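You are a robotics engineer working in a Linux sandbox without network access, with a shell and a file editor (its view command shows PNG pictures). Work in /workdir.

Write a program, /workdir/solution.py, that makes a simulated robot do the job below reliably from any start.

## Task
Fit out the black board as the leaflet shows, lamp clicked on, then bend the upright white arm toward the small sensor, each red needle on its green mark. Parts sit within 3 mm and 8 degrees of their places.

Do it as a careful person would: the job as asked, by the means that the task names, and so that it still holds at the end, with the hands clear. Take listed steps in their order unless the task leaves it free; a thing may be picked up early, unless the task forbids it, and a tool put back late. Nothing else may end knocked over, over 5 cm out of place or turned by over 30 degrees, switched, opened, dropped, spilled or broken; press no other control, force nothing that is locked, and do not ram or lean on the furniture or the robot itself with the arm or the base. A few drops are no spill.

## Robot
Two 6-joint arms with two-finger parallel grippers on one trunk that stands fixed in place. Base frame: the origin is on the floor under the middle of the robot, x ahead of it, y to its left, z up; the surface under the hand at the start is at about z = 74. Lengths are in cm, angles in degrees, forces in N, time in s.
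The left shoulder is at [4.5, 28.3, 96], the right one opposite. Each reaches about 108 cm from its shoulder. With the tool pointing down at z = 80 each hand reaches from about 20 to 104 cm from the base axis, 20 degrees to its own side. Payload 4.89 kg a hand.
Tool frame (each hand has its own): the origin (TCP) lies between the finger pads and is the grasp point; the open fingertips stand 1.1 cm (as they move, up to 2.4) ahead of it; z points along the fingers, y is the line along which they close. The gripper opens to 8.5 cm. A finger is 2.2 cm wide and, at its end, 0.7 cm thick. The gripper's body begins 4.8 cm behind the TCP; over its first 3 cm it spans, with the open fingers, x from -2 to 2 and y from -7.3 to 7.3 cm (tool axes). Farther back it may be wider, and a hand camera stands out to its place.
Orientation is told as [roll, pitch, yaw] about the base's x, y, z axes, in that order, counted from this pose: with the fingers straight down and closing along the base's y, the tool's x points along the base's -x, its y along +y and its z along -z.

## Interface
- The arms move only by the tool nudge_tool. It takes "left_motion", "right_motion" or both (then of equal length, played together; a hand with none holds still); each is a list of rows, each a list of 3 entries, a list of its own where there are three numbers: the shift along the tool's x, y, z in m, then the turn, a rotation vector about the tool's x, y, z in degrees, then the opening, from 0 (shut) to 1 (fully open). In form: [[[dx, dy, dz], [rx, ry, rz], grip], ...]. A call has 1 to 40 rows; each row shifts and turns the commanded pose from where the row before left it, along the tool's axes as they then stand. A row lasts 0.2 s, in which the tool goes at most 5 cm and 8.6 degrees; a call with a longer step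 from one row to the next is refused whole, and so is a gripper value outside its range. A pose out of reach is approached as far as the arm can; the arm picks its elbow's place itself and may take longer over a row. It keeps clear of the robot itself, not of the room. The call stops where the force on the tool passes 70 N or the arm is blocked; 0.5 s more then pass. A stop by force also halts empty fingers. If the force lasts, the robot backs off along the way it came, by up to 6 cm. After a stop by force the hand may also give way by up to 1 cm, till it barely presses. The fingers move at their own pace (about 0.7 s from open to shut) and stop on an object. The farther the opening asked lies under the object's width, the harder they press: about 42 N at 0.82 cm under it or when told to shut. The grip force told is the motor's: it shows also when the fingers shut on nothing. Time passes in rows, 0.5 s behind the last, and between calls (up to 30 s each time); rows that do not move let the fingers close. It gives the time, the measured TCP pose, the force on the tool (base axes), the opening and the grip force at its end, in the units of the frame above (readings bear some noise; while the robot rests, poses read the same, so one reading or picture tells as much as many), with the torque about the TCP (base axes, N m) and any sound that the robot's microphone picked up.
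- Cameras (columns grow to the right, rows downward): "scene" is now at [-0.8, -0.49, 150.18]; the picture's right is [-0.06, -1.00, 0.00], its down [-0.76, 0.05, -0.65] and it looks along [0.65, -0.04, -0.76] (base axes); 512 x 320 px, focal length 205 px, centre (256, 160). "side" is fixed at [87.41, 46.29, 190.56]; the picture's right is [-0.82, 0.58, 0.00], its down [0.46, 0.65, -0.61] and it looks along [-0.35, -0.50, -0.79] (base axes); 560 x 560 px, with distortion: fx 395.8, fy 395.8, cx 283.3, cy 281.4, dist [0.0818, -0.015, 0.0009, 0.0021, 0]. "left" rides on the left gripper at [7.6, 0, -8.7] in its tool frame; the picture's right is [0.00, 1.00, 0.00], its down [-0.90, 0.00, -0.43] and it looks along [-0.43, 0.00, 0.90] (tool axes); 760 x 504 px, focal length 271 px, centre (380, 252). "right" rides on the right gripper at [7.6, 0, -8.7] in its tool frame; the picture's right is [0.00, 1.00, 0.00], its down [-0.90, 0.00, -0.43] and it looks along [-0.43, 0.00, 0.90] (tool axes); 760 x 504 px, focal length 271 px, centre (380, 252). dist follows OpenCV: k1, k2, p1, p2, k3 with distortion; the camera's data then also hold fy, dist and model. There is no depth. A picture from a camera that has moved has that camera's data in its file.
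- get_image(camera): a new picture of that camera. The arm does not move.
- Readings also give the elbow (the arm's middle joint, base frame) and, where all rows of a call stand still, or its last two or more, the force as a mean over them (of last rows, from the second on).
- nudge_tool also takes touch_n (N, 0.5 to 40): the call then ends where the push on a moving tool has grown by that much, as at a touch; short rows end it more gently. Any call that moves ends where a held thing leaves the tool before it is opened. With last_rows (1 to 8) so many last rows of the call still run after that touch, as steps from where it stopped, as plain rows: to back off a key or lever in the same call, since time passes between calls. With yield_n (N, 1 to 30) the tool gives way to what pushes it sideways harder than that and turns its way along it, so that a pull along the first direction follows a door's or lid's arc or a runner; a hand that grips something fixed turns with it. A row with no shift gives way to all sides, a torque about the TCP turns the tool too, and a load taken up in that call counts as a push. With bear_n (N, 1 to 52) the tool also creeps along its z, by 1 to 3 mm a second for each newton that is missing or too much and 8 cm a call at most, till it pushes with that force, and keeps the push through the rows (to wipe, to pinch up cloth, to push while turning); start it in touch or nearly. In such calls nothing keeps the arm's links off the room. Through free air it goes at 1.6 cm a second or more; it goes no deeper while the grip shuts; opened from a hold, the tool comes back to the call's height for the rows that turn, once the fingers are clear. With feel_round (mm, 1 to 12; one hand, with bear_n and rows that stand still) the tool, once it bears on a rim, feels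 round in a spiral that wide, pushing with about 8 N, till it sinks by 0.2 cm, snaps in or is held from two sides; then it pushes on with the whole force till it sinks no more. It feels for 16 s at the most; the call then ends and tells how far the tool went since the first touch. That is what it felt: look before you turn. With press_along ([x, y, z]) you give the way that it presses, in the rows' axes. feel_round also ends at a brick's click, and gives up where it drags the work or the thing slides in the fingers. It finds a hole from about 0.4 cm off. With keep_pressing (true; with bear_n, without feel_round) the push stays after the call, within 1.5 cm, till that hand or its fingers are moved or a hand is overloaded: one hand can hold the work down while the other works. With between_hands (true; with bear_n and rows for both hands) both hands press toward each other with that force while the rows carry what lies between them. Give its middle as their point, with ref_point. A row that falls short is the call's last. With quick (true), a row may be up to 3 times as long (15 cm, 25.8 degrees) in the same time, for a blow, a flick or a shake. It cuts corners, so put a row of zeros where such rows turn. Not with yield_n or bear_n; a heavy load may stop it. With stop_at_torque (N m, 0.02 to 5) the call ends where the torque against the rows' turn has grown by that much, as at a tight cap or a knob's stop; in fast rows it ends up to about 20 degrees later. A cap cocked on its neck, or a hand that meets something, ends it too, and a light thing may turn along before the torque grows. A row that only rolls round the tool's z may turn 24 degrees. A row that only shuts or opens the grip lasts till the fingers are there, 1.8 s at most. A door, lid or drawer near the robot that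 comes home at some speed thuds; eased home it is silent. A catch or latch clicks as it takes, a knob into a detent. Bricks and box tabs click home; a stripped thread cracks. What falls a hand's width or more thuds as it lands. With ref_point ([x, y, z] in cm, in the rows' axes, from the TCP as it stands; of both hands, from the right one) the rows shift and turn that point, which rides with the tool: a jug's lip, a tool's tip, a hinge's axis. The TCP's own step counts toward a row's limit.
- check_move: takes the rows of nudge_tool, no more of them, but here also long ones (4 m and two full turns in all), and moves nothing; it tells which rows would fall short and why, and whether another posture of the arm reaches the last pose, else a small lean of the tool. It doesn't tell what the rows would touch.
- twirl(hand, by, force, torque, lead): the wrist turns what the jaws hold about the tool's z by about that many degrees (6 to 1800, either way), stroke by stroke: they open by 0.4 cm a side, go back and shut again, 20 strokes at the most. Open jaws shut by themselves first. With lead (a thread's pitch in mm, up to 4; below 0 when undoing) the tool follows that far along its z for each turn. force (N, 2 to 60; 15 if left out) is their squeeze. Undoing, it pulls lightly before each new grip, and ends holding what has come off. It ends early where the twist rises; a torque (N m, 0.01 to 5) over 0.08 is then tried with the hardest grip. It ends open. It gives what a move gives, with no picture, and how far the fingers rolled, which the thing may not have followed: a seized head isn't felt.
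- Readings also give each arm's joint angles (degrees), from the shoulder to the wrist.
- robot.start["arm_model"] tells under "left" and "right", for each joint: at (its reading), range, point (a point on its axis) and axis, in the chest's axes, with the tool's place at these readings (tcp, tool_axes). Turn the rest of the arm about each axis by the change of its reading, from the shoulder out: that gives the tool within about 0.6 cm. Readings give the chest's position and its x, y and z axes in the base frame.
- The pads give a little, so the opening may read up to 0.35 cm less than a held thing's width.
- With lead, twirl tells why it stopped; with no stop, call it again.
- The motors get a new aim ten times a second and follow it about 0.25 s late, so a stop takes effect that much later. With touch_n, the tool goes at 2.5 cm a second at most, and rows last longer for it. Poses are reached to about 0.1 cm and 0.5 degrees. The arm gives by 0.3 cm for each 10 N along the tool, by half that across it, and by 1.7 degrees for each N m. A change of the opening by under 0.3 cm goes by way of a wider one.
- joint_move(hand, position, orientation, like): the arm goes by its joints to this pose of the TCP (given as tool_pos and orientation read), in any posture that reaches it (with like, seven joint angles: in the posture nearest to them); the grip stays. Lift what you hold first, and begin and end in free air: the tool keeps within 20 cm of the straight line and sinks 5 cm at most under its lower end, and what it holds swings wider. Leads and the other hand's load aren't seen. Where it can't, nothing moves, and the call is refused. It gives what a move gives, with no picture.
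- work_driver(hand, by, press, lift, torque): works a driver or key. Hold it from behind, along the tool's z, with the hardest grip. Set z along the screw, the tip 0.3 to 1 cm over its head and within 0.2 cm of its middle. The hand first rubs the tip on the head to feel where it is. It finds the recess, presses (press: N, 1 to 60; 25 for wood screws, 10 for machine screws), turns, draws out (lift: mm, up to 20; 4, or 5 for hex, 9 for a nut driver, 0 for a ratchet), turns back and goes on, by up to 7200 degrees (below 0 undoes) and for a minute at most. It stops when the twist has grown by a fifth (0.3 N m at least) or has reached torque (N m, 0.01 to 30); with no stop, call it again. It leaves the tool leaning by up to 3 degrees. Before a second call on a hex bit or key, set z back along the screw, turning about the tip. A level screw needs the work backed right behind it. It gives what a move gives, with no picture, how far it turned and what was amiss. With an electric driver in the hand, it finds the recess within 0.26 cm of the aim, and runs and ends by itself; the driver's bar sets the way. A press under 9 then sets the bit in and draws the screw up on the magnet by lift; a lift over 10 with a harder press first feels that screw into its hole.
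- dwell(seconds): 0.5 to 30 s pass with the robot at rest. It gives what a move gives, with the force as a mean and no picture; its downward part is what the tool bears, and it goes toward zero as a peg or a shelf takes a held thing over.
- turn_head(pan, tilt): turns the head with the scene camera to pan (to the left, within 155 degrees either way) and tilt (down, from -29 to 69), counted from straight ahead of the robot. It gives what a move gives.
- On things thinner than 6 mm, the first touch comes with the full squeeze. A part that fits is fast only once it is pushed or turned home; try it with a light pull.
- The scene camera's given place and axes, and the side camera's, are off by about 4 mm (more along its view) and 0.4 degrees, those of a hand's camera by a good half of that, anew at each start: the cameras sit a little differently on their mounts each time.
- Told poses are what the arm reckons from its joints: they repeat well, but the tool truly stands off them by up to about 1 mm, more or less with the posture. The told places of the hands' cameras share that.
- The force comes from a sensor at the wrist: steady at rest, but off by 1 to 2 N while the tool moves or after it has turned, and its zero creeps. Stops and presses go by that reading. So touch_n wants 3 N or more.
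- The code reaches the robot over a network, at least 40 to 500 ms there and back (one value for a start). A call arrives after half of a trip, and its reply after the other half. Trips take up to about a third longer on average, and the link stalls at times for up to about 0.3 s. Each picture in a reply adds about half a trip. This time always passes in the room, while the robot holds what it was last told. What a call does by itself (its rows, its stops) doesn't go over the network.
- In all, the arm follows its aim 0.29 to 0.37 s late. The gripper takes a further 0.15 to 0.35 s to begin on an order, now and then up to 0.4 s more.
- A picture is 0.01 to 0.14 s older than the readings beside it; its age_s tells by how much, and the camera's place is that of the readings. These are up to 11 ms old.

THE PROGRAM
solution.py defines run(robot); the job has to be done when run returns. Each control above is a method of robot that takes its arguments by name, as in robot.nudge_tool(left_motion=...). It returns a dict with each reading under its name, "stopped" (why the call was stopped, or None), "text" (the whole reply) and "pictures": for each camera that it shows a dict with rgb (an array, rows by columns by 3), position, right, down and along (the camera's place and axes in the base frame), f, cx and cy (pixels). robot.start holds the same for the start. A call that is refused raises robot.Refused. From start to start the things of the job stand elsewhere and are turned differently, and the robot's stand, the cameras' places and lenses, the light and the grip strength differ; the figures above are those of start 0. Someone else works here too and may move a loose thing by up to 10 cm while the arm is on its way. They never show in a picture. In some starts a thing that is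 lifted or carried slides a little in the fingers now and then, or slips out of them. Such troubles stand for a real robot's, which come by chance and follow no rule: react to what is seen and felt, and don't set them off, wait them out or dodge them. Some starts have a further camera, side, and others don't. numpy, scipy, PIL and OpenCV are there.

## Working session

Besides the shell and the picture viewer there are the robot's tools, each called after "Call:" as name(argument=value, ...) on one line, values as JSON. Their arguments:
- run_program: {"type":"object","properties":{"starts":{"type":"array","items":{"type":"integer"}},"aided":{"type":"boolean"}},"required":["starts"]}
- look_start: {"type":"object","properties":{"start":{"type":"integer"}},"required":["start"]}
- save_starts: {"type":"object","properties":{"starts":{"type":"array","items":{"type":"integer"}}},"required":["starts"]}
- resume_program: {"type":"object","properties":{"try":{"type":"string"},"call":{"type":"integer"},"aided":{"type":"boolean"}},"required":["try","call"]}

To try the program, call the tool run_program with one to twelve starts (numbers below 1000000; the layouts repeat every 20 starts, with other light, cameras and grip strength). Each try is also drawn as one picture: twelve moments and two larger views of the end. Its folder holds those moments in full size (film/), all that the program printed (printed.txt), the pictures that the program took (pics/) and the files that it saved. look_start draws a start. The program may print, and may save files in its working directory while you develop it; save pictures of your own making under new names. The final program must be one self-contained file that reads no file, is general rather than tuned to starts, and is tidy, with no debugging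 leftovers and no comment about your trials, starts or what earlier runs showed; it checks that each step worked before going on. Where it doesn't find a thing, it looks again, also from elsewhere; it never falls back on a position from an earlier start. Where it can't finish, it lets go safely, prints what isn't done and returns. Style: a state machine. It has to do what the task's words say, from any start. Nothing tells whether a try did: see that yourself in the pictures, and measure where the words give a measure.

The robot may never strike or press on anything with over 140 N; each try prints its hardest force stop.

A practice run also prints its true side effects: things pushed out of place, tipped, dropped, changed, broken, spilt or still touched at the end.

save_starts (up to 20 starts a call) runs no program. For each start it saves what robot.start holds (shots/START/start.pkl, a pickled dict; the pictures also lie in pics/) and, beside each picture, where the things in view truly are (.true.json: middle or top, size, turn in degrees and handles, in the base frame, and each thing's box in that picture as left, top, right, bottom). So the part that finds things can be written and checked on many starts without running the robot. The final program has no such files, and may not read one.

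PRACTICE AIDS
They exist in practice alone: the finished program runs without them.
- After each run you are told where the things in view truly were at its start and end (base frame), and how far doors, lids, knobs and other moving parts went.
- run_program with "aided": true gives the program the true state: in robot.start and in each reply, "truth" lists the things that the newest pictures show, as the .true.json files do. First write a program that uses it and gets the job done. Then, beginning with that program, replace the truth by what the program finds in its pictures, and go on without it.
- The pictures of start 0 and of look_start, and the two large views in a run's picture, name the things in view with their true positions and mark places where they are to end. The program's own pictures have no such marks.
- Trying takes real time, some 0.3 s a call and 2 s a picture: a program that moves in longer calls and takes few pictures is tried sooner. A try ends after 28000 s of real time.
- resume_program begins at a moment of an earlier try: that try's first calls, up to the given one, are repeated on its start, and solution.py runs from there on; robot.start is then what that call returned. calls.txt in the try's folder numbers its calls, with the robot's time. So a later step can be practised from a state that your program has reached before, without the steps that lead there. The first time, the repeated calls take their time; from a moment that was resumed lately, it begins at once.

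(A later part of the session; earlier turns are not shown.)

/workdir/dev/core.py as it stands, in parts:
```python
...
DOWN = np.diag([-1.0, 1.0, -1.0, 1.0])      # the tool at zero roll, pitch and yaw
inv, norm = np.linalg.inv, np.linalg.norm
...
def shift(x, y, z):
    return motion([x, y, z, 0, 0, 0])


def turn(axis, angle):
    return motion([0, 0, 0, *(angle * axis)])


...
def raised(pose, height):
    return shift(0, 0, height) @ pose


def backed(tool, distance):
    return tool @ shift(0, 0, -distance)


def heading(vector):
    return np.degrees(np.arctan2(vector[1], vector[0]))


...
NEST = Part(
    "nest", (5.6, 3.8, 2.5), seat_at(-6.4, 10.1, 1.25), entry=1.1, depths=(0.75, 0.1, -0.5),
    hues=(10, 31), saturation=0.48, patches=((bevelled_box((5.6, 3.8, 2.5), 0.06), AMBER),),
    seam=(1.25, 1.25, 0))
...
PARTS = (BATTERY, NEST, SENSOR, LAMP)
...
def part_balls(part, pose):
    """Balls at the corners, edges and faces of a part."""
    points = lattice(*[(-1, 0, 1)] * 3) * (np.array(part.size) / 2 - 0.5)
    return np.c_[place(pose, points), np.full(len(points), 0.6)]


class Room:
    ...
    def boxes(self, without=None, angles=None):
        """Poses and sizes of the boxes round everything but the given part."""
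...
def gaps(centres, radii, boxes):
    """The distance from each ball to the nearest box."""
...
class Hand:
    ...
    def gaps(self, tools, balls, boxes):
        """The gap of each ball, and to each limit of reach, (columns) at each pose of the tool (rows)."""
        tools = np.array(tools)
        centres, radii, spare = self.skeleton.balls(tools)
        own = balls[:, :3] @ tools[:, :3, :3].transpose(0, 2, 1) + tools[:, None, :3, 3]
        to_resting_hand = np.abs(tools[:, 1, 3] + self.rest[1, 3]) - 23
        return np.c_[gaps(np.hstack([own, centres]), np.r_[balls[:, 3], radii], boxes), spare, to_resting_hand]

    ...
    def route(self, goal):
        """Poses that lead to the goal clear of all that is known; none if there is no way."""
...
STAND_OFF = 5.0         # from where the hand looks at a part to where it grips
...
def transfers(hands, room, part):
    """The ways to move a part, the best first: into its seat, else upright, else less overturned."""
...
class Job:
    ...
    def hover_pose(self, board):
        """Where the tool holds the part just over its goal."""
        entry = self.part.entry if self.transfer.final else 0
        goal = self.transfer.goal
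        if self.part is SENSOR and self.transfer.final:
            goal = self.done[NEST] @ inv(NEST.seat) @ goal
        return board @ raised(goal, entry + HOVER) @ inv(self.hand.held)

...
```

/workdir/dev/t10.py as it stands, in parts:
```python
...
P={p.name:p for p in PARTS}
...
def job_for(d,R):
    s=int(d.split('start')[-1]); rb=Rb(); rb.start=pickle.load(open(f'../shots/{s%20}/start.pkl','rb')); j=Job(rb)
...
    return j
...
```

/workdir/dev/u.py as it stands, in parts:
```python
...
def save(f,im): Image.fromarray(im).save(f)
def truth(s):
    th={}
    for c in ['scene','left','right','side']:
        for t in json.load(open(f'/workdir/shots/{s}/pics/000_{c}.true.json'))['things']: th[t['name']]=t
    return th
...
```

Call:
run_program(starts=[100,101,102,103,104,105,106,107,108,109])

```text
start 100: the program ran to its end; ended at 400 s after 190 calls; force stops 0; side effects: none; picture: runs/017_start100/film.png
truly, at the start (base frame, cm): battery pack middle [56.4, -38.9, 75.5], turned 43.0 degrees; sensor nest middle [73.0, 13.1, 75.2], turned 112.0 degrees; small target sensor middle [68.9, 25.9, 75.1], turned 94.0 degrees; warning lamp middle [75.8, -30.5, 76.1], turned 166.0 degrees; teaching arm elbow middle [64.0, -13.8, 100.2], turned to -0.0 degrees (shut -15.0, open 90.0); teaching arm wrist middle [64.0, -13.8, 108.7], turned to -0.0 degrees (shut -15.0, open 90.0); teaching arm shoulder middle [63.9, -13.8, 89.5], turned to 0.0 degrees (shut -15.0, open 60.0); teaching arm turret middle [63.8, -13.8, 82.2], turned to 0.0 degrees (shut -30.0, open 60.0); leaflet middle [90.5, 16.0, 87.3], turned -83.0 degrees
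truly, at the end (base frame, cm): battery pack middle [51.7, -10.8, 77.0], turned 90.0 degrees; sensor nest middle [52.1, 6.8, 76.7], turned 90.0 degrees; small target sensor middle [52.1, 6.8, 78.4], turned 90.0 degrees; warning lamp middle [66.0, 10.5, 78.6], turned 157.0 degrees; large setting master middle [43.1, 60.2, 75.8], turned -90.0 degrees; blue tray middle [68.3, 68.7, 75.4], turned -90.0 degrees; vacuum manifold middle [46.5, -85.3, 74.6], turned -90.0 degrees
truly, parts that move: teaching arm elbow turns from -15 (shut) to 90 (open) degrees: -0 at the start, -0 to 59.2 on the way, 59.2 at the end; teaching arm wrist turns from -15 (shut) to 90 (open) degrees: -0 at the start, -0 to 45.7 on the way, 45.7 at the end; teaching arm shoulder turns from -15 (shut) to 60 (open) degrees: 0 at the start, -0.1 to 45.9 on the way, 45.7 at the end; teaching arm turret turns from -30 (shut) to 60 (open) degrees: 0 at the start, -0.2 to 29.9 on the way, 29.4 at the end
The board is fitted out and each needle is on its mark.

start 101: the program ran to its end; ended at 404 s after 168 calls; force stops 0; side effects: none; picture: runs/017_start101/film.png
truly, at the start (base frame, cm): battery pack middle [50.3, -3.0, 75.5], turned 94.0 degrees; sensor nest middle [59.0, 28.3, 75.2], turned -71.0 degrees; small target sensor middle [55.4, 15.3, 75.1], turned 144.0 degrees; warning lamp middle [49.4, -19.1, 76.1], turned -74.0 degrees; teaching arm elbow middle [69.0, -18.8, 100.2], turned to -0.0 degrees (shut -15.0, open 90.0); teaching arm wrist middle [69.0, -18.8, 108.7], turned to -0.0 degrees (shut -15.0, open 90.0); teaching arm shoulder middle [68.9, -18.8, 89.5], turned to 0.0 degrees (shut -15.0, open 60.0); teaching arm turret middle [68.8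, -18.8, 82.2], turned to 0.0 degrees (shut -30.0, open 60.0); large setting master middle [48.1, 55.2, 75.8], turned -90.0 degrees; blue tray middle [73.3, 63.7, 75.4], turned -90.0 degrees
truly, at the end (base frame, cm): battery pack middle [56.7, -15.8, 77.0], turned 90.0 degrees; sensor nest middle [57.1, 1.8, 76.7], turned -90.0 degrees; small target sensor middle [57.1, 1.8, 78.4], turned 90.0 degrees; warning lamp middle [71.0, 5.5, 78.6], turned -85.0 degrees; large setting master middle [48.1, 55.2, 75.8], turned -90.0 degrees; blue tray middle [73.3, 63.7, 75.4], turned -90.0 degrees; vacuum manifold middle [51.5, -90.3, 74.6], turned -90.0 degrees
truly, parts that move: teaching arm elbow turns from -15 (shut) to 90 (open) degrees: -0 at the start, -0 to 60.1 on the way, 60.1 at the end; teaching arm wrist turns from -15 (shut) to 90 (open) degrees: -0 at the start, -0 to 45.1 on the way, 45.1 at the end; teaching arm shoulder turns from -15 (shut) to 60 (open) degrees: 0 at the start, -0.2 to 46.9 on the way, 46.9 at the end; teaching arm turret turns from -30 (shut) to 60 (open) degrees: 0 at the start, -0.1 to 29.8 on the way, 29.8 at the end
The board is fitted out and each needle is on its mark.

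start 102: the program ran to its end; ended at 325 s after 174 calls; force stops 0; side effects: none; picture: runs/017_start102/film.png
truly, at the start (base frame, cm): battery pack middle [46.3, -14.3, 75.5], turned 44.0 degrees; sensor nest middle [46.5, 34.7, 75.2], turned 123.0 degrees; small target sensor middle [60.0, 38.6, 75.1], turned -98.0 degrees; warning lamp middle [42.5, -2.5, 76.1], turned 2.0 degrees; teaching arm wrist middle [64.0, -3.8, 108.7], turned to -0.0 degrees (shut -15.0, open 90.0); teaching arm elbow middle [64.0, -3.8, 100.2], turned to -0.0 degrees (shut -15.0, open 90.0); teaching arm shoulder middle [63.9, -3.8, 89.5], turned to 0.0 degrees (shut -15.0, open 60.0); teaching arm turret middle [63.9, -3.8, 82.2], turned to 0.0 degrees (shut -30.0, open 60.0); leaflet middle [79.8, 18.0, 87.3], turned -89.0 degrees
truly, at the end (base frame, cm): battery pack middle [51.7, -0.7, 77.0], turned 90.0 degrees; sensor nest middle [52.1, 16.9, 76.7], turned 90.0 degrees; small target sensor middle [52.1, 16.9, 78.4], turned -90.0 degrees; warning lamp middle [66.0, 20.5, 78.6], turned -8.0 degrees; vacuum manifold middle [46.5, -75.3, 74.6], turned -90.0 degrees; wrist adapter middle [46.5, -84.8, 77.5], turned -90.0 degrees; blue tray middle [68.3, 78.7, 75.4], turned -90.0 degrees
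truly, parts that move: teaching arm wrist turns from -15 (shut) to 90 (open) degrees: -0 at the start, -0 to 45.4 on the way, 45.4 at the end; teaching arm elbow turns from -15 (shut) to 90 (open) degrees: -0 at the start, -0 to 59.8 on the way, 59.8 at the end; teaching arm shoulder turns from -15 (shut) to 60 (open) degrees: 0 at the start, 0 to 46.6 on the way, 46.2 at the end; teaching arm turret turns from -30 (shut) to 60 (open) degrees: 0 at the start, -0.1 to 30.4 on the way, 30.4 at the end
The board is fitted out and each needle is on its mark.

start 103: the program ran to its end; ended at 330 s after 178 calls; force stops 0; side effects: none; picture: runs/017_start103/film.png
truly, at the start (base frame, cm): battery pack middle [52.4, -22.6, 75.5], turned -154.0 degrees; sensor nest middle [62.9, 26.5, 75.2], turned -152.0 degrees; small target sensor middle [75.3, 16.1, 75.1], turned 4.0 degrees; warning lamp middle [55.5, -1.3, 76.1], turned -80.0 degrees; teaching arm wrist middle [74.0, -13.8, 108.7], turned to -0.0 degrees (shut -15.0, open 90.0); teaching arm elbow middle [74.0, -13.8, 100.2], turned to -0.0 degrees (shut -15.0, open 90.0); teaching arm shoulder middle [73.9, -13.8, 89.5], turned to 0.0 degrees (shut -15.0, open 60.0); teaching arm turret middle [73.8, -13.8, 82.2], turned to 0.0 degrees (shut -30.0, open 60.0); large setting master middle [53.1, 60.2, 75.8], turned -90.0 degrees; leaflet middle [97.3, 28.2, 87.3], turned -97.0 degrees
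truly, at the end (base frame, cm): battery pack middle [61.7, -10.7, 77.0], turned -90.0 degrees; sensor nest middle [62.1, 6.8, 76.7], turned -90.0 degrees; small target sensor middle [62.1, 6.8, 78.4], turned 90.0 degrees; warning lamp middle [76.0, 10.5, 78.6], turned -90.0 degrees; large setting master middle [53.1, 60.2, 75.8], turned -90.0 degrees; vacuum manifold middle [56.5, -85.3, 74.6], turned -90.0 degrees; blue tray middle [78.3, 68.7, 75.4], turned -90.0 degrees
truly, parts that move: teaching arm wrist turns from -15 (shut) to 90 (open) degrees: -0 at the start, -0 to 44.8 on the way, 44.8 at the end; teaching arm elbow turns from -15 (shut) to 90 (open) degrees: -0 at the start, -0 to 58.9 on the way, 58.9 at the end; teaching arm shoulder turns from -15 (shut) to 60 (open) degrees: 0 at the start, 0 to 46.6 on the way, 46.6 at the end; teaching arm turret turns from -30 (shut) to 60 (open) degrees: 0 at the start, -0.2 to 30.6 on the way, 30.1 at the end
CARRY: the battery has slipped
The board is fitted out and each needle is on its mark.

start 104: the program ran to its end; ended at 332 s after 169 calls; force stops 0; side effects: none; picture: runs/017_start104/film.png
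truly, at the start (base frame, cm): battery pack middle [51.2, -10.9, 75.5], turned -23.0 degrees; sensor nest middle [50.0, 47.8, 75.2], turned 164.0 degrees; small target sensor middle [46.1, 37.6, 75.1], turned 153.0 degrees; warning lamp middle [41.1, 3.8, 76.1], turned -51.0 degrees; teaching arm wrist middle [64.0, 1.2, 108.7], turned to -0.0 degrees (shut -15.0, open 90.0); teaching arm elbow middle [64.0, 1.2, 100.2], turned to -0.0 degrees (shut -15.0, open 90.0); teaching arm shoulder middle [63.9, 1.2, 89.5], turned to 0.0 degrees (shut -15.0, open 60.0); teaching arm turret middle [63.9, 1.2, 82.2], turned to 0.0 degrees (shut -30.0, open 60.0); leaflet middle [86.8, 32.5, 87.3], turned -106.0 degrees
truly, at the end (base frame, cm): battery pack middle [51.7, 4.2, 77.0], turned -90.0 degrees; sensor nest middle [52.1, 21.8, 76.7], turned 90.0 degrees; small target sensor middle [52.1, 21.8, 78.4], turned 90.0 degrees; warning lamp middle [66.0, 25.5, 78.6], turned -62.0 degrees; vacuum manifold middle [46.5, -70.3, 74.6], turned -90.0 degrees; large setting master middle [43.1, 75.2, 75.8], turned -90.0 degrees; wrist adapter middle [46.5, -79.8, 77.5], turned -90.0 degrees; blue tray middle [68.3, 83.7, 75.4], turned -90.0 degrees; teaching arm wrist middle [54.4, 17.9, 87.3], turned to 45.5 degrees (shut -15.0, open 90.0)
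truly, parts that move: teaching arm wrist turns from -15 (shut) to 90 (open) degrees: -0 at the start, -0 to 45.5 on the way, 45.5 at the end; teaching arm elbow turns from -15 (shut) to 90 (open) degrees: -0 at the start, -0 to 59.7 on the way, 59.7 at the end; teaching arm shoulder turns from -15 (shut) to 60 (open) degrees: 0 at the start, 0 to 46.9 on the way, 46.3 at the end; teaching arm turret turns from -30 (shut) to 60 (open) degrees: 0 at the start, 0 to 30.3 on the way, 30.1 at the end
The board is fitted out and each needle is on its mark.

start 105: the program ran to its end; ended at 400 s after 173 calls; force stops 0; side effects: none; picture: runs/017_start105/film.png
truly, at the start (base frame, cm): battery pack middle [43.2, 1.5, 75.5], turned -48.0 degrees; sensor nest middle [55.4, 27.4, 75.2], turned 75.0 degrees; small target sensor middle [43.1, 37.9, 75.1], turned 79.0 degrees; warning lamp middle [50.9, -21.7, 76.1], turned 77.0 degrees; teaching arm wrist middle [64.0, -8.8, 108.7], turned to -0.0 degrees (shut -15.0, open 90.0); teaching arm elbow middle [64.0, -8.8, 100.2], turned to -0.0 degrees (shut -15.0, open 90.0); teaching arm shoulder middle [63.9, -8.8, 89.5], turned to 0.0 degrees (shut -15.0, open 60.0); teaching arm turret middle [63.8, -8.8, 82.2], turned to 0.0 degrees (shut -30.0, open 60.0); leaflet middle [83.2, 19.4, 87.3], turned -86.0 degrees
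truly, at the end (base frame, cm): battery pack middle [51.7, -5.8, 77.0], turned -90.0 degrees; sensor nest middle [52.1, 11.9, 76.7], turned 90.0 degrees; small target sensor middle [52.1, 11.9, 78.4], turned 90.0 degrees; warning lamp middle [66.0, 15.5, 78.6], turned 67.0 degrees; large setting master middle [43.1, 65.2, 75.8], turned -90.0 degrees; vacuum manifold middle [46.5, -80.3, 74.6], turned -90.0 degrees; blue tray middle [68.3, 73.7, 75.4], turned -90.0 degrees; wrist adapter middle [46.5, -89.8, 77.5], turned -90.0 degrees
truly, parts that move: teaching arm wrist turns from -15 (shut) to 90 (open) degrees: -0 at the start, -0 to 46.1 on the way, 46.1 at the end; teaching arm elbow turns from -15 (shut) to 90 (open) degrees: -0 at the start, -0 to 59.6 on the way, 59.4 at the end; teaching arm shoulder turns from -15 (shut) to 60 (open) degrees: 0 at the start, 0 to 46.4 on the way, 46.4 at the end; teaching arm turret turns from -30 (shut) to 60 (open) degrees: 0 at the start, -0.1 to 30.1 on the way, 29.9 at the end
The board is fitted out and each needle is on its mark.

start 106: the program ran to its end; ended at 323 s after 169 calls; force stops 0; side effects: none; picture: runs/017_start106/film.png
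truly, at the start (base frame, cm): battery pack middle [60.6, -19.2, 75.5], turned 28.0 degrees; sensor nest middle [48.7, 25.8, 75.2], turned -6.0 degrees; small target sensor middle [60.8, 41.1, 75.1], turned -7.0 degrees; warning lamp middle [46.8, 9.8, 76.1], turned -147.0 degrees; teaching arm elbow middle [69.0, -3.8, 100.2], turned to -0.0 degrees (shut -15.0, open 90.0); teaching arm wrist middle [69.0, -3.8, 108.7], turned to -0.0 degrees (shut -15.0, open 90.0); teaching arm shoulder middle [68.9, -3.8, 89.5], turned to 0.0 degrees (shut -15.0, open 60.0); teaching arm turret middle [68.9, -3.8, 82.2], turned to 0.0 degrees (shut -30.0, open 60.0)
truly, at the end (base frame, cm): battery pack middle [56.7, -0.8, 77.0], turned 90.0 degrees; sensor nest middle [57.1, 16.9, 76.7], turned 90.0 degrees; small target sensor middle [57.1, 16.9, 78.4], turned 90.0 degrees; warning lamp middle [71.0, 20.5, 78.6], turned -157.0 degrees; large setting master middle [48.1, 70.2, 75.8], turned -90.0 degrees; vacuum manifold middle [51.5, -75.3, 74.6], turned -90.0 degrees; wrist adapter middle [51.5, -84.8, 77.5], turned -90.0 degrees; blue tray middle [73.3, 78.7, 75.4], turned -90.0 degrees
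truly, parts that move: teaching arm elbow turns from -15 (shut) to 90 (open) degrees: -0 at the start, -0 to 58.8 on the way, 58.8 at the end; teaching arm wrist turns from -15 (shut) to 90 (open) degrees: -0 at the start, -0 to 45.4 on the way, 45.3 at the end; teaching arm shoulder turns from -15 (shut) to 60 (open) degrees: 0 at the start, 0 to 46.8 on the way, 46.2 at the end; teaching arm turret turns from -30 (shut) to 60 (open) degrees: 0 at the start, 0 to 30.7 on the way, 30.2 at the end
The board is fitted out and each needle is on its mark.

start 107: the program ran to its end; ended at 385 s after 186 calls; force stops 0; side effects: none; picture: runs/017_start107/film.png
truly, at the start (base frame, cm): battery pack middle [47.6, -15.7, 75.5], turned 20.0 degrees; sensor nest middle [53.9, 29.9, 75.2], turned 79.0 degrees; small target sensor middle [55.9, 45.2, 75.1], turned 83.0 degrees; warning lamp middle [58.3, -22.3, 76.1], turned -8.0 degrees; teaching arm elbow middle [64.0, -3.8, 100.2], turned to -0.0 degrees (shut -15.0, open 90.0); teaching arm wrist middle [64.0, -3.8, 108.7], turned to -0.0 degrees (shut -15.0, open 90.0); teaching arm shoulder middle [63.9, -3.8, 89.5], turned to 0.0 degrees (shut -15.0, open 60.0); teaching arm turret middle [63.9, -3.8, 82.2], turned to 0.0 degrees (shut -30.0, open 60.0)
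truly, at the end (base frame, cm): battery pack middle [51.7, -0.8, 77.0], turned 90.0 degrees; sensor nest middle [52.1, 16.9, 76.7], turned 90.0 degrees; small target sensor middle [52.1, 16.9, 78.4], turned 90.0 degrees; warning lamp middle [66.0, 20.5, 78.6], turned -19.0 degrees; large setting master middle [43.1, 70.2, 75.8], turned -90.0 degrees; vacuum manifold middle [46.5, -75.3, 74.6], turned -90.0 degrees; wrist adapter middle [46.5, -84.8, 77.5], turned -90.0 degrees; blue tray middle [68.3, 78.7, 75.4], turned -90.0 degrees
truly, parts that move: teaching arm elbow turns from -15 (shut) to 90 (open) degrees: -0 at the start, -0 to 60.6 on the way, 60.6 at the end; teaching arm wrist turns from -15 (shut) to 90 (open) degrees: -0 at the start, -0 to 44.2 on the way, 44.2 at the end; teaching arm shoulder turns from -15 (shut) to 60 (open) degrees: 0 at the start, 0 to 47.1 on the way, 46.4 at the end; teaching arm turret turns from -30 (shut) to 60 (open) degrees: 0 at the start, -0.1 to 30.2 on the way, 29.9 at the end
The board is fitted out and each needle is on its mark.

start 108: the program ran to its end; ended at 427 s after 176 calls; force stops 0; side effects: none; picture: runs/017_start108/film.png
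truly, at the start (base frame, cm): battery pack middle [55.5, -34.4, 75.5], turned 169.0 degrees; sensor nest middle [63.9, 27.4, 75.2], turned 159.0 degrees; small target sensor middle [47.0, 23.7, 75.1], turned -91.0 degrees; warning lamp middle [41.6, -15.4, 76.1], turned 78.0 degrees; teaching arm elbow middle [64.0, -13.8, 100.2], turned to -0.0 degrees (shut -15.0, open 90.0); teaching arm wrist middle [64.0, -13.8, 108.7], turned to -0.0 degrees (shut -15.0, open 90.0); teaching arm shoulder middle [63.9, -13.8, 89.5], turned to 0.0 degrees (shut -15.0, open 60.0); teaching arm turret middle [63.8, -13.8, 82.2], turned to 0.0 degrees (shut -30.0, open 60.0); leaflet middle [81.4, 7.6, 87.3], turned -83.0 degrees
truly, at the end (base frame, cm): battery pack middle [51.7, -10.8, 77.0], turned 90.0 degrees; sensor nest middle [52.1, 6.8, 76.7], turned 90.0 degrees; small target sensor middle [52.1, 6.8, 78.4], turned -90.0 degrees; warning lamp middle [66.0, 10.5, 78.6], turned 68.0 degrees; large setting master middle [43.1, 60.2, 75.8], turned -90.0 degrees; blue tray middle [68.3, 68.7, 75.4], turned -90.0 degrees; vacuum manifold middle [46.5, -85.3, 74.6], turned -90.0 degrees
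truly, parts that move: teaching arm elbow turns from -15 (shut) to 90 (open) degrees: -0 at the start, -0 to 59.6 on the way, 59.6 at the end; teaching arm wrist turns from -15 (shut) to 90 (open) degrees: -0 at the start, -0 to 45.4 on the way, 45.4 at the end; teaching arm shoulder turns from -15 (shut) to 60 (open) degrees: 0 at the start, 0 to 47 on the way, 46.5 at the end; teaching arm turret turns from -30 (shut) to 60 (open) degrees: 0 at the start, -0.2 to 29.4 on the way, 29.2 at the end
The board is fitted out and each needle is on its mark.

start 109: the program ran to its end; ended at 373 s after 171 calls; force stops 0; side effects: none; picture: runs/017_start109/film.png
truly, at the start (base frame, cm): battery pack middle [64.0, -44.0, 75.5], turned 127.0 degrees; sensor nest middle [58.5, 20.0, 75.2], turned 82.0 degrees; small target sensor middle [68.0, 17.3, 75.1], turned 37.0 degrees; warning lamp middle [49.3, -10.9, 76.1], turned 91.0 degrees; teaching arm wrist middle [69.0, -18.8, 108.7], turned to -0.0 degrees (shut -15.0, open 90.0); teaching arm elbow middle [69.0, -18.8, 100.2], turned to -0.0 degrees (shut -15.0, open 90.0); teaching arm shoulder middle [68.9, -18.8, 89.5], turned to 0.0 degrees (shut -15.0, open 60.0); teaching arm turret middle [68.8, -18.8, 82.2], turned to 0.0 degrees (shut -30.0, open 60.0); leaflet middle [91.7, 19.1, 87.3], turned -98.0 degrees
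truly, at the end (base frame, cm): battery pack middle [56.7, -15.8, 77.0], turned 90.0 degrees; sensor nest middle [57.1, 1.9, 76.7], turned 90.0 degrees; small target sensor middle [57.1, 1.9, 78.4], turned 90.0 degrees; warning lamp middle [71.0, 5.5, 78.6], turned 81.0 degrees; large setting master middle [48.1, 55.2, 75.8], turned -90.0 degrees; blue tray middle [73.3, 63.7, 75.4], turned -90.0 degrees; vacuum manifold middle [51.5, -90.3, 74.6], turned -90.0 degrees
truly, parts that move: teaching arm wrist turns from -15 (shut) to 90 (open) degrees: -0 at the start, -0 to 44.6 on the way, 44.6 at the end; teaching arm elbow turns from -15 (shut) to 90 (open) degrees: -0 at the start, -0 to 59.5 on the way, 59.5 at the end; teaching arm shoulder turns from -15 (shut) to 60 (open) degrees: 0 at the start, -0.3 to 46.3 on the way, 46.3 at the end; teaching arm turret turns from -30 (shut) to 60 (open) degrees: 0 at the start, -0.2 to 30.9 on the way, 30.5 at the end
The board is fitted out and each needle is on its mark.
```

View /workdir/runs/017_start103/film.png

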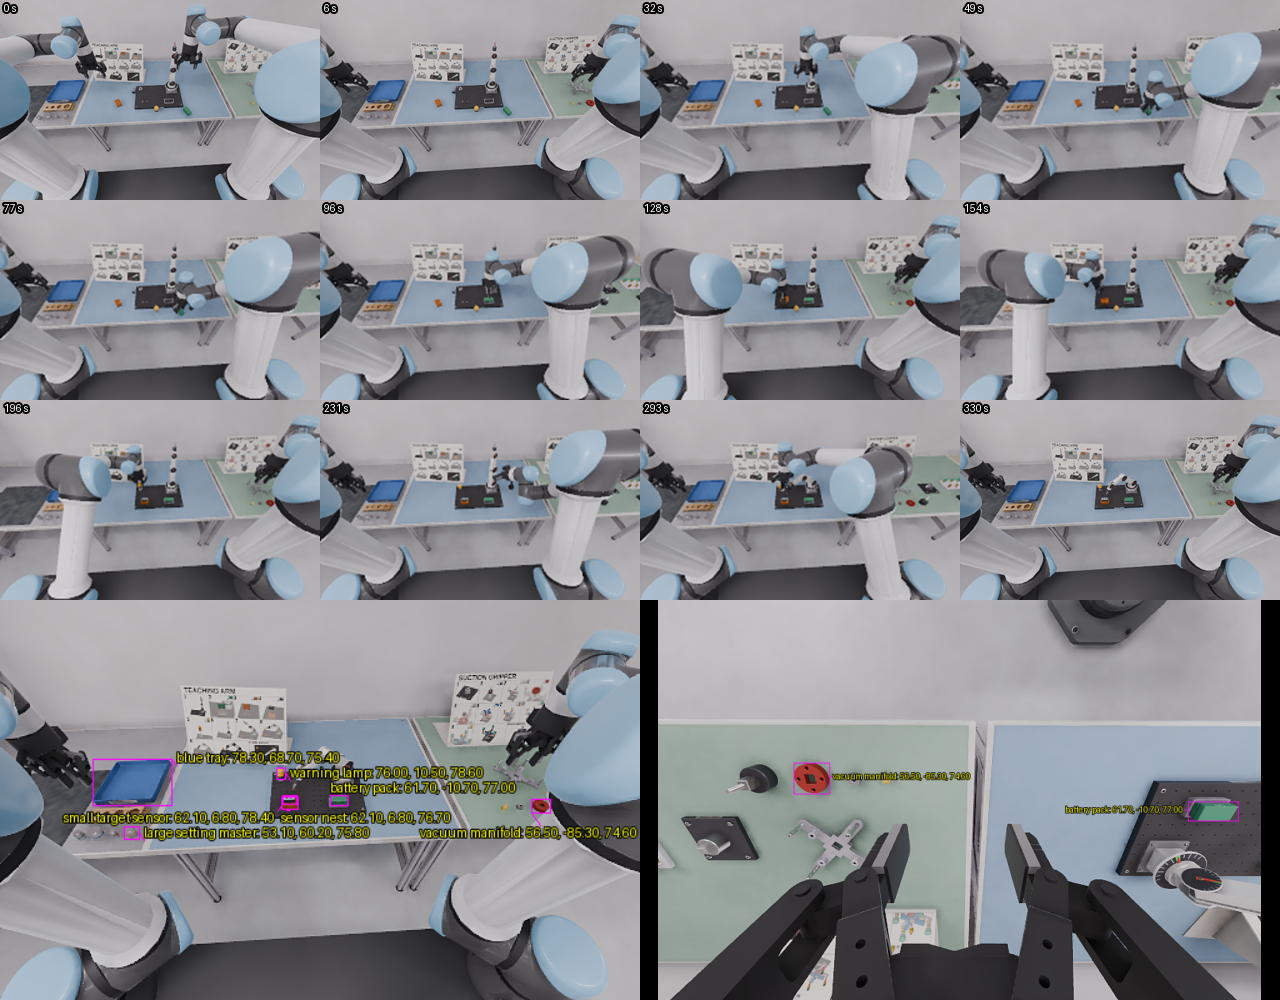

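```bash
cd /workdir/runs/017_start103; ls; ls pics | head -80 | tr '\n' ' '; cat printed.txt; sed -n 22,60p calls.txt | cut -c1-260
```

```text
calls.txt
film
film.png
pics
printed.txt
solution.py
000_left.json 000_left.png 000_right.json 000_right.png 000_scene.json 000_scene.png 000_side.json 000_side.png 001_scene.json 001_scene.png 005_scene.json 005_scene.png 009_left.json 009_left.png 011_left.json 011_left.png 014_left.json 014_left.png 016_left.json 016_left.png 022_right.json 022_right.png 024_right.json 024_right.png 027_right.json 027_right.png 029_right.json 029_right.png 033_right.json 033_right.png 036_right.json 036_right.png 045_right.json 045_right.png 047_right.json 047_right.png 049_right.json 049_right.png 053_right.json 053_right.png 056_right.json 056_right.png 062_right.json 062_right.png 064_right.json 064_right.png 071_right.json 071_right.png 076_left.json 076_left.png 079_left.json 079_left.png 085_left.json 085_left.png 087_left.json 087_left.png 093_left.json 093_left.png 097_left.json 097_left.png 100_left.json 100_left.png 107_left.json 107_left.png 109_left.json 109_left.png 115_left.json 115_left.png 119_left.json 119_left.png 122_left.json 122_left.png 129_left.json 129_left.png 132_left.json 132_left.png 141_left.json 141_left.png 144_right.json 144_right.png CARRY: the battery has slipped
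The board is fitted out and each needle is on its mark.
22 40.7 s nudge_tool
23 40.8 s get_image
24 43.2 s nudge_tool
25 45.6 s nudge_tool
26 45.7 s get_image
27 49.1 s nudge_tool
28 49.2 s get_image
29 50.8 s nudge_tool
30 52.3 s nudge_tool
31 56.9 s nudge_tool
32 58.2 s nudge_tool
33 61.3 s nudge_tool
34 64.6 s nudge_tool
35 64.7 s get_image
36 66.9 s nudge_tool
37 67.0 s get_image
38 69.2 s nudge_tool
39 69.3 s get_image
40 71.3 s nudge_tool
41 73.0 s nudge_tool
42 73.1 s get_image
43 76.5 s nudge_tool
44 76.6 s get_image
45 78.2 s nudge_tool
46 79.8 s nudge_tool
47 84.5 s nudge_tool
48 87.4 s nudge_tool
49 87.5 s get_image
50 88.9 s nudge_tool
51 89.0 s get_image
52 90.3 s nudge_tool
53 93.3 s nudge_tool
54 94.6 s nudge_tool
55 96.4 s nudge_tool
56 96.5 s get_image
57 100.5 s nudge_tool
58 102.1 s nudge_tool
59 105.5 s nudge_tool
60 105.7 s get_image
```

```bash
cd /workdir/runs/017_start103; ls pics/*.png | tail -16 | tr '\n' ' '; python3 - <<'E'
from PIL import Image
import glob
fs=['pics/036_right.png','pics/047_right.png','pics/056_right.png','pics/071_right.png']
W=Image.new('RGB',(1520,1008))
for i,f in enumerate(fs): W.paste(Image.open(f),((i%2)*760,(i//2)*504))
W.save('/tmp/v.png')
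E
```

```text
pics/144_right.png pics/155_right.png pics/157_right.png pics/167_right.png pics/169_right.png pics/181_right.png pics/183_right.png pics/194_right.png pics/197_right.png pics/199_right.png pics/201_right.png pics/203_right.png pics/205_right.png pics/207_right.png pics/209_right.png pics/211_right.png 
```

View /tmp/v.png

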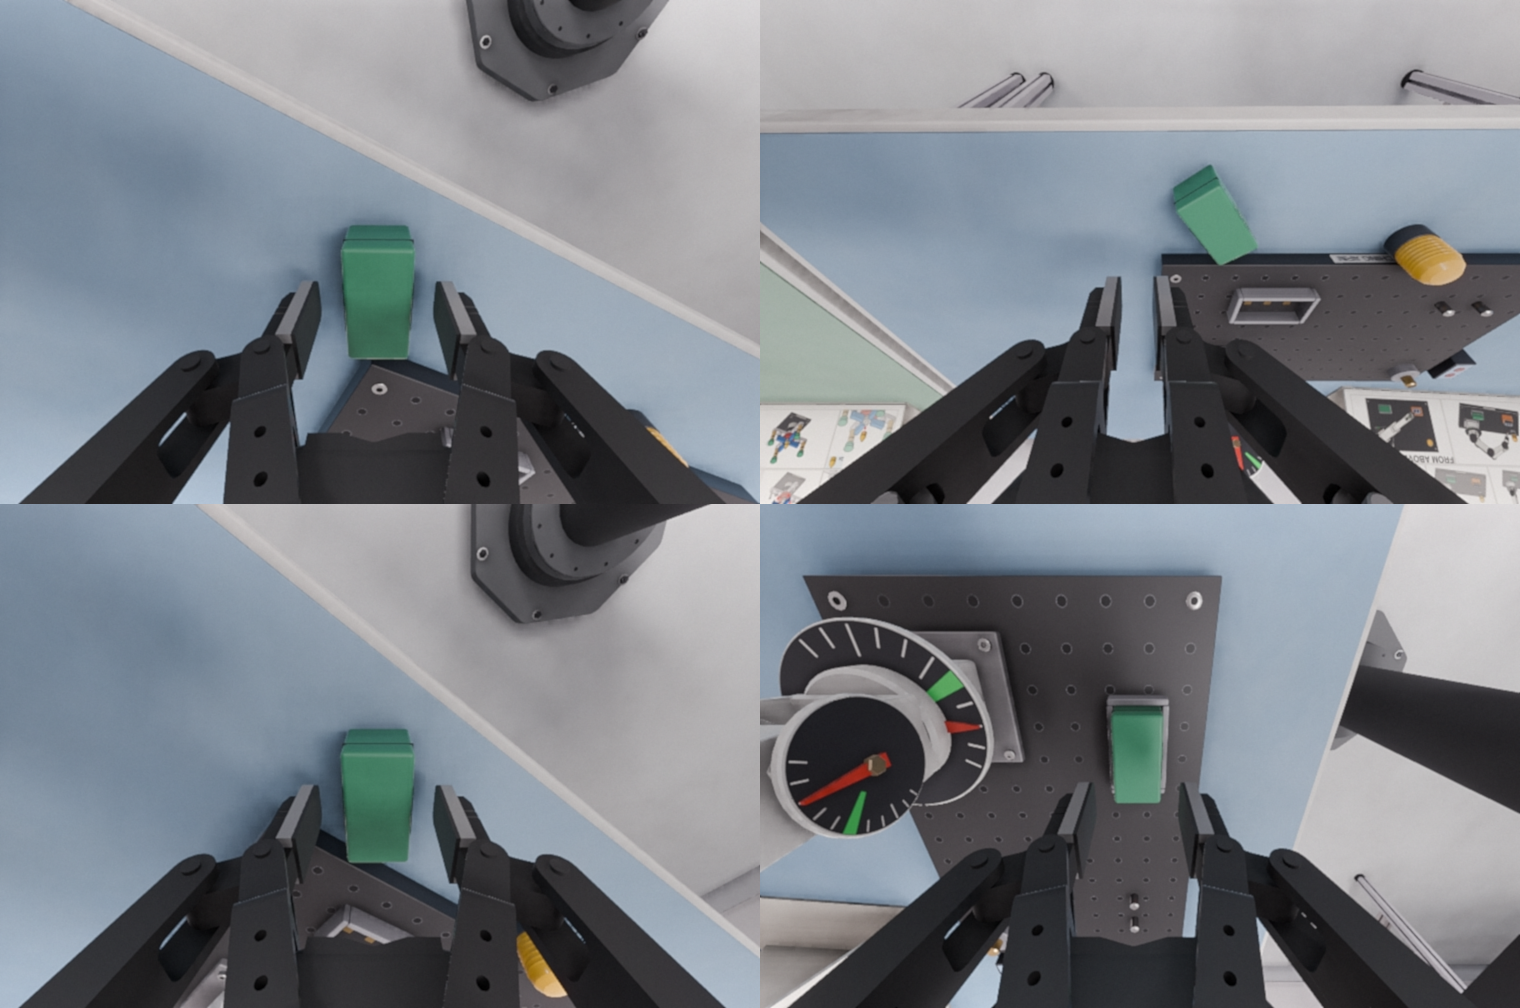

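```bash
cd /workdir/runs; for s in 49 50 51; do echo == $s; grep -n -B7 -A6 'TROUBLE.*force on the tool' 016_start$s/log.txt | cut -c1-230 | head -40; done
```

```text
== 49
147-GRASP nest
148-  #93 l 12 {'touch_n': 6} [57.65, 11.93, 77.78] [-10.0, 13.4, 54.1] F [-0.4, -0.1, -0.1] w 6.24  
149-  #94 l 2  [57.65, 11.9, 77.59] [-9.3, 13.1, 54.8] F [-0.6, 0.1, -1.2] w 6.24  
150-  #95 l 1  [57.64, 11.9, 77.59] [-9.3, 13.2, 54.8] F [-0.3, 0.4, -0.9] w 3.78  
151-  #96 l 4  [57.66, 11.91, 79.84] [-9.3, 13.2, 54.8] F [-0.2, -0.5, -3.2] w 3.78  
152-CARRY nest
153-  #97 l 10 {'touch_n': 12} [60.82, 7.78, 79.94] [-7.9, 4.8, 6.9] F [-1.8, 2.3, 3.2] w 1.13 row 9 (left hand): the force on the tool changed by as much as w 
154:!! TROUBLE the left hand fell short: stopped in row 9 (left hand): the force on the tool changed by as much as was asked; the commanded pose now lies on the row's line, as far along as the tool got
155-RECOVER nest
156-CHECK_HOLD nest
157-  #98 l 4  [60.79, 7.75, 81.93] [-7.9, 4.8, 6.9] F [-1.4, 2.7, 1.7] w 0.66  
158-  #99 PIC 30 left [('nest', [60.8, 5.8, 78.7], 7.0, 0)]
159-      fit_part nest [60.36  7.05 79.7 ] yaw -173.6 lean 9.3 share 0.31
160-      find_held None
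161-CARRY nest
162-  #100 l 5 {'touch_n': 12} [61.43, 1.28, 80.47] [-3.5, 2.0, -2.5] F [-0.2, 1.0, -0.1] w 0.66  
163-  #101 l 4 {'touch_n': 12} [60.85, -4.54, 80.1] [-0.6, 0.3, -1.6] F [0.0, 2.4, 4.3] w 0.62  
164-  #102 l 2 {'touch_n': 12} [60.59, -6.33, 79.93] [0.0, -0.2, 0.5] F [-0.6, -0.5, 0.7] w 0.62 row 2 (left hand): the force on the tool changed by as much as w 
165:!! TROUBLE the left hand fell short: stopped in row 2 (left hand): the force on the tool changed by as much as was asked; the commanded pose now lies on the row's line, as far along as the tool got
166-RECOVER nest
167-  #103 l 1  [60.59, -6.32, 79.94] [0.0, -0.2, 0.5] F [-0.1, -0.6, 0.0] w 2.11  
168-  #104 l 12 {'touch_n': 10} [60.63, -6.31, 84.87] [0.0, -0.2, 0.5] F [0.8, 0.2, -0.4] w 2.11  
169-SEARCH nest
170-  #105 l 8  [59.53, -1.61, 86.42] [0.1, -27.6, -45.1] F [-1.6, 3.7, 1.5] w 2.11  
171-  #106 PIC 31 left [('nest', [60.6, -7.9, 76.7], 0.0, 0)]
== 50
212-      fit_part lamp [ 60.4  -11.28  76.13] yaw -0.1 lean 0.0 share 0.96
213-  #123 l 1  [60.44, -11.31, 77.04] [0.0, 0.1, 0.0] F [-0.1, 0.1, 0.3] w 2.95  
214-  #124 l 4  [60.42, -11.31, 79.19] [0.0, 0.1, 0.0] F [-0.2, -0.3, -0.8] w 2.95  
215-CARRY lamp
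216-!! INJECT loosen at 0 6
217-  #125 l 8 {'touch_n': 12} [62.91, -5.34, 82.99] [0.4, 0.1, -2.0] F [0.0, -0.2, 0.1] w 2.67  
218-  #126 l 7 {'touch_n': 12} [67.16, 1.14, 81.35] [-0.4, 0.1, -4.0] F [0.6, 0.7, 2.0] w 2.67 row 7 (left hand): the force on the tool changed by as much as w 
219:!! TROUBLE the left hand fell short: stopped in row 7 (left hand): the force on the tool changed by as much as was asked; the commanded pose now lies on the row's line, as far along as the tool got
220-   cpu 3.2
221-RECOVER lamp
222-CHECK_HOLD lamp
223-  #127 l 3  [67.15, 1.11, 83.32] [-0.5, 0.2, -4.0] F [0.3, 0.1, -0.1] w 2.67  
224-  #128 PIC 38 left [('lamp', [66.2, 1.1, 80.0], 6.0, 23)]
225-      fit_part lamp [67.    1.12 82.06] yaw -4.1 lean 0.4 share 0.40
== 51
242-  #149 PIC 38 left [('lamp', [60.4, 8.7, 77.6], -150.0, 0)]
243-      fit_part lamp [60.53  8.84 77.72] yaw 0.2 lean 0.0 share 0.97
244-  #150 l 1  [60.46, 8.85, 78.52] [0.1, 0.1, 0.2] F [0.2, -0.1, -0.1] w 2.97  
245-  #151 l 4  [60.43, 8.92, 80.79] [0.1, 0.1, 0.2] F [0.3, -0.1, -0.6] w 2.97  
246-CARRY lamp
247-!! INJECT loosen at 0 7
248-  #152 l 9 {'touch_n': 12} [61.69, 10.19, 80.58] [-0.1, 0.0, -1.1] F [0.4, 0.6, 1.5] w 2.76 row 4 (left hand): the force on the tool changed by as much as w 
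249:!! TROUBLE the left hand fell short: stopped in row 4 (left hand): the force on the tool changed by as much as was asked; the commanded pose now lies on the row's line, as far along as the tool got
250-RECOVER lamp
251-CHECK_HOLD lamp
252-  #153 l 4  [61.63, 10.15, 82.6] [-0.2, 0.1, -1.1] F [-0.1, 0.1, -0.1] w 2.76  
253-  #154 PIC 39 left [('lamp', [61.6, 10.1, 79.6], -147.0, 0)]
254-      fit_part lamp [61.4  10.22 82.1 ] yaw -1.1 lean 0.3 share 0.38
255-      find_held [  0.25   0.13  -1.95   1.2  -66.25   0.71]
```

```bash
cd /workdir/runs; grep -n -B12 -A3 'TROUBLE.*no free way' 016_start53/log.txt | cut -c1-230 | head -60; grep -n "calibrate_camera\|search_plane" 016_start53/log.txt
```

```text
100-      transfer right grasp [0.3  0.   1.87] yaw 0.0 lean 9.0 w 3.0 open 5.4 goal [-5.   3.   1.5] yaw -45.0 lean 0.0 final False
101-  #64 r 1  [81.58, -1.51, 86.44] [0.3, -27.2, 135.2] F [1.8, -2.0, 0.9] w 5.39  
102-  #65 r 21  [81.67, -4.1, 82.29] [0.5, 9.0, -20.1] F [-1.4, 5.3, -0.4] w 5.39  
103-  #66 PIC 26 right [('pack', [80.7, -3.7, 75.5], -20.0, 0)]
104-      fit_part battery [80.74 -3.76 75.49] yaw -19.9 lean 0.0 share 1.00
105-GRASP battery
106-  #67 r 12 {'touch_n': 6} [81.05, -3.9, 77.42] [-0.2, 9.0, -20.2] F [-0.3, -0.1, -1.1] w 5.39  
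107-  #68 PIC 27 right [('pack', [80.7, -3.7, 75.5], -20.0, 0)]
108-      fit_part battery [80.73 -3.81 75.49] yaw -19.9 lean 0.0 share 1.00
109-  #69 r 1  [81.05, -3.89, 77.43] [-0.2, 9.0, -20.2] F [0.0, 0.2, -1.0] w 3.01  
110-  #70 r 4  [81.06, -3.87, 79.63] [-0.2, 9.0, -20.2] F [-0.1, 0.0, -2.1] w 3.01  
111-CARRY battery
112:!! TROUBLE the right hand has no free way
113-RECOVER battery
114-CHECK_HOLD battery
115-  #71 r 3  [81.04, -3.88, 81.61] [-0.2, 9.0, -20.2] F [-0.3, -0.4, -1.7] w 3.01  
116-  #72 PIC 28 right [('pack', [80.7, -3.7, 79.7], -20.0, 0)]
117-      fit_part battery [80.75 -3.82 79.62] yaw -19.8 lean 0.2 share 0.91
118-      find_held [ 0.   -0.04 -0.12  0.05  0.2   0.33]
119-CARRY battery
120:!! TROUBLE the right hand has no free way
121-RECOVER battery
122-CHECK_HOLD battery
123-  #73 r 3  [81.06, -3.86, 83.64] [-0.2, 9.0, -20.2] F [-0.3, -0.2, -1.1] w 3.01  
124-  #74 PIC 29 right [('pack', [80.7, -3.7, 81.7], -20.0, 0)]
125-      fit_part battery [80.77 -3.83 81.62] yaw -19.8 lean 0.4 share 0.93
126-      find_held [ 0.01 -0.06 -0.16  0.01  0.38  0.33]
127-CARRY battery
128:!! TROUBLE the right hand has no free way
129-RECOVER battery
130-  #75 r 39 {'touch_n': 4} [81.01, -3.88, 77.45] [-0.2, 9.0, -20.2] F [-0.3, 0.0, 0.5] w 3.01 row 18 (right hand): the force on the tool changed by as much as 
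131-  #76 r 1  [81.01, -3.88, 77.45] [-0.2, 9.0, -20.2] F [-0.4, -0.4, 0.0] w 4.51  
3:      search_plane 0.85 [62.57 11.78 75.5 ] yaw 0.0 lean 0.0
7:      search_plane 0.83 [62.51 11.77 75.5 ] yaw 0.0 lean 0.0
8:      search_plane 0.89 [89.44 32.08 74.  ] yaw -4.0 lean 0.0
19:      search_plane 0.74 [63.29 11.54 75.5 ] yaw 0.0 lean 0.0
20:      calibrate_camera [ 0.15  0.17  0.32 -0.02 -0.05  0.12] [63.51 11.71 75.59] yaw -0.0 lean 0.0
31:      search_plane 0.80 [63.56 11.4  75.59] yaw -0.0 lean 0.0
32:      calibrate_camera [ 0.09 -0.11  0.43  0.13  0.26  0.11] [63.5  11.64 75.49] yaw 0.1 lean 0.0
```

```bash
cd /workdir/dev; cat t14.py; cat ed.py; nproc; ls ../shots | tr '\n' ' '
```

```text
from t10 import *
import sys
def setpose(j,h,T,w):
    j.link.readings[h.side+'_tool_pos']=T[:3,3]; j.link.readings[h.side+'_orientation']=Rotation.from_matrix((T@DOWN)[:3,:3]).as_euler('xyz',degrees=True); j.link.readings[h.side+'_width']=w
N={'battery':'battery pack','nest':'sensor nest','sensor':'small target sensor','lamp':'warning lamp'}
ims=[]
for s in range(20):
    T=u.truth(s); c=T['teaching arm elbow']['centre']; B=shift(c[0]-5.5,c[1]+10.5,75.5)
    j=job_for('start%d'%s,dict(board=B)); j.room.parts={p:shift(*T[N[p.name]]['centre'])@turn(Z,T[N[p.name]]['yaw']) for p in PARTS if N[p.name] in T}
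    im=np.full((220,300,3),255,np.uint8); px=lambda q:(int(150-(q[1]-B[1,3])*3.6),int(130-(q[0]-B[0,3])*3.6))
    for P_,S in list(zip(*j.room.boxes()))[1:]: cv2.polylines(im,[cv2.convexHull(np.array([px(q) for q in place(P_,CORNERS*S/2)]))],True,(150,150,150))
    out=[]
    for p in list(j.room.parts):
        r=next(transfers(j.hands,j.room,p)); h=r.hand; h.board=B; h.part=p; h.held=inv(r.grasp); j.hand=h;j.part=p;j.transfer=r; j.done[NEST]=NEST.seat
        setpose(j,h,raised(j.room.parts[p]@r.grasp,2),r.width); t=time.time(); w=h.route(raised(j.hover_pose(B),.7)); t=time.time()-t
        q=np.array([(x@h.held)[:3,3] for x in [h.pose,*w]]); out.append('%d:%.1f/%.1f %.1fs'%(len(w),q[:,2].mean()-74-p.size[2]/2,q[:,2].max()-74-p.size[2]/2,t))
        for a,b in zip(q,q[1:]): z=np.clip((b[2]-74-p.size[2]/2-1)/6,0,1); cv2.line(im,px(a),px(b),(int(255*z),int(180*(1-z)),0),2)
        h.part=None; j.room.parts[p]=B@p.seat
    print(s,*out,sep=' | '); ims.append(im)
u.save('/tmp/w.png',u.tile(ims,5))
def sub(f,old,new,n=1):
    f='/workdir/dev/src/'+f+'.py'; s=open(f).read()
    assert s.count(old)==n,(f,s.count(old),old)
    open(f,'w').write(s.replace(old,new))
def between(f,a,b,new):
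    f='/workdir/dev/src/'+f+'.py'; s=open(f).read()
    assert s.count(a)==1,(f,s.count(a),a)
    i=s.index(a); j=s.index(b,i+len(a)) if b else len(s)
    open(f,'w').write(s[:i]+new+s[j:])
2
0 1 10 11 12 13 14 15 16 17 18 19 2 3 4 5 6 7 8 9 
```

```bash
cd /workdir/dev; sed -n 1,25p t10.py; cat > t20.py <<'E'
from t10 import *
import sys
def setpose(j,h,T,w):
    j.link.readings[h.side+'_tool_pos']=T[:3,3]; j.link.readings[h.side+'_orientation']=Rotation.from_matrix((T@DOWN)[:3,:3]).as_euler('xyz',degrees=True); j.link.readings[h.side+'_width']=w
N={'battery':'battery pack','nest':'sensor nest','sensor':'small target sensor','lamp':'warning lamp'}
rng=np.random.default_rng(int(sys.argv[1])); n=bad=0
for s in range(20):
    T=u.truth(s); c=T['teaching arm elbow']['centre']; B=shift(c[0]-5.5,c[1]+10.5,75.5)
    j=job_for('start%d'%s,dict(board=B)); j.room.parts={p:shift(*T[N[p.name]]['centre'])@turn(Z,T[N[p.name]]['yaw']) for p in PARTS if N[p.name] in T}
    for p in list(j.room.parts):
        P0=j.room.parts[p]
        for k in range(int(sys.argv[2])):
            for _ in range(50):
                a=rng.uniform(0,7); d=rng.uniform(4,10); P=shift(d*np.cos(a),d*np.sin(a),0)@P0@turn(Z,rng.uniform(-40,40))
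                bx=tuple(c[1:] for c in j.room.boxes(without=p)); b=part_balls(p,P)
                if gaps(b[:,:3],b[:,3],bx).min()>1.0 and (inv(B)@P)[0,3]>-19: break
            else: continue
            j.room.parts[p]=P; n+=1; t=time.time()
            r=next(transfers(j.hands,j.room,p),None); why=None
            if r is None: why='no transfer'
            else:
                h=r.hand; h.board=B; j.hand=h;j.part=p;j.transfer=r; j.done[NEST]=NEST.seat
                setpose(j,h,h.rest,r.opening)
                if not h.route(backed(P@r.grasp,STAND_OFF)): why='no approach'
                h.part=p; h.held=inv(r.grasp)
                setpose(j,h,raised(P@r.grasp,2.2),r.width)
                if not h.route(raised(j.hover_pose(B),.7)): why=(why or '')+' no carry'
                h.part=None
            if why or time.time()-t>15: bad+=bool(why); print(s,p.name,(inv(B)@P)[:2,3].round(1),round(heading(P[:3,0])),why,r and (r.hand.side,r.final),'%.0fs'%(time.time()-t),flush=True)
        j.room.parts[p]=B@p.seat
print(n,bad)
E
(timeout 560 python3 t20.py 1 2 > /tmp/a.txt 2>&1 &) ; timeout 560 python3 t20.py 2 2; cat /tmp/a.txt
```

```text
from core import *
import u,glob,time,pickle,re
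np.set_printoptions(suppress=True,precision=2,linewidth=200)
P={p.name:p for p in PARTS}
class Rb: pass
def job_for(d,R):
    s=int(d.split('start')[-1]); rb=Rb(); rb.start=pickle.load(open(f'../shots/{s%20}/start.pkl','rb')); j=Job(rb)
    j.room.board=R['board']; L=u.truth(s%20).get('leaflet')
    if L: j.room.leaflet=inv(j.room.board)@shift(*L['centre'][:2],74)@turn(Z,L['yaw']+90)@shift(-9.65,0,0)
    return j
if __name__=='__main__':
 for name in P:
  for d in sorted(glob.glob('../runs/009_start*')):
    R=[r for r in u.recs(d) if r['state']=='study' and r['part']==name]; part=P[name]; T=R[3]['T'][name]
    pics=[Picture(u.load(r['file']),r['mount']) for r in R]
    pose=find_fallen(pics,part,R[0]['board'])
    if pose is None: pose=find_dark_box(pics,part,R[0]['board'],T['centre'])
    j=job_for(d,R[0]); j.room.parts={q:j.room.board@q.seat for q in PARTS[:PARTS.index(part)]}; j.room.parts[part]=levelled(part,pose)
    t=time.time(); r=next(transfers(j.hands,j.room,part),None)
    if T['tilt'] or not r or not r.final: print(name,d[-7:],T['tilt'],r and '%s w %.1f/%.1f depth %.2f leans %.0f %.0f goal lean %.0f'%(r.hand.side,r.width,r.opening,fingertip(r.width)-inv(r.grasp)[2,3],180-lean(j.room.parts[part]@r.grasp),180-lean(r.goal@r.grasp),lean(r.goal)),'%.1fs'%(time.time()-t))
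17 lamp [  9.6 -23.4] -122  no carry ('right', False) 3s
17 lamp [ 11.1 -26.7] -159  no carry ('right', False) 4s
160 2
7 lamp [  3.3 -21.5] -16  no carry ('right', False) 2s
17 lamp [  9.1 -24.8] -143  no carry ('right', False) 3s
```

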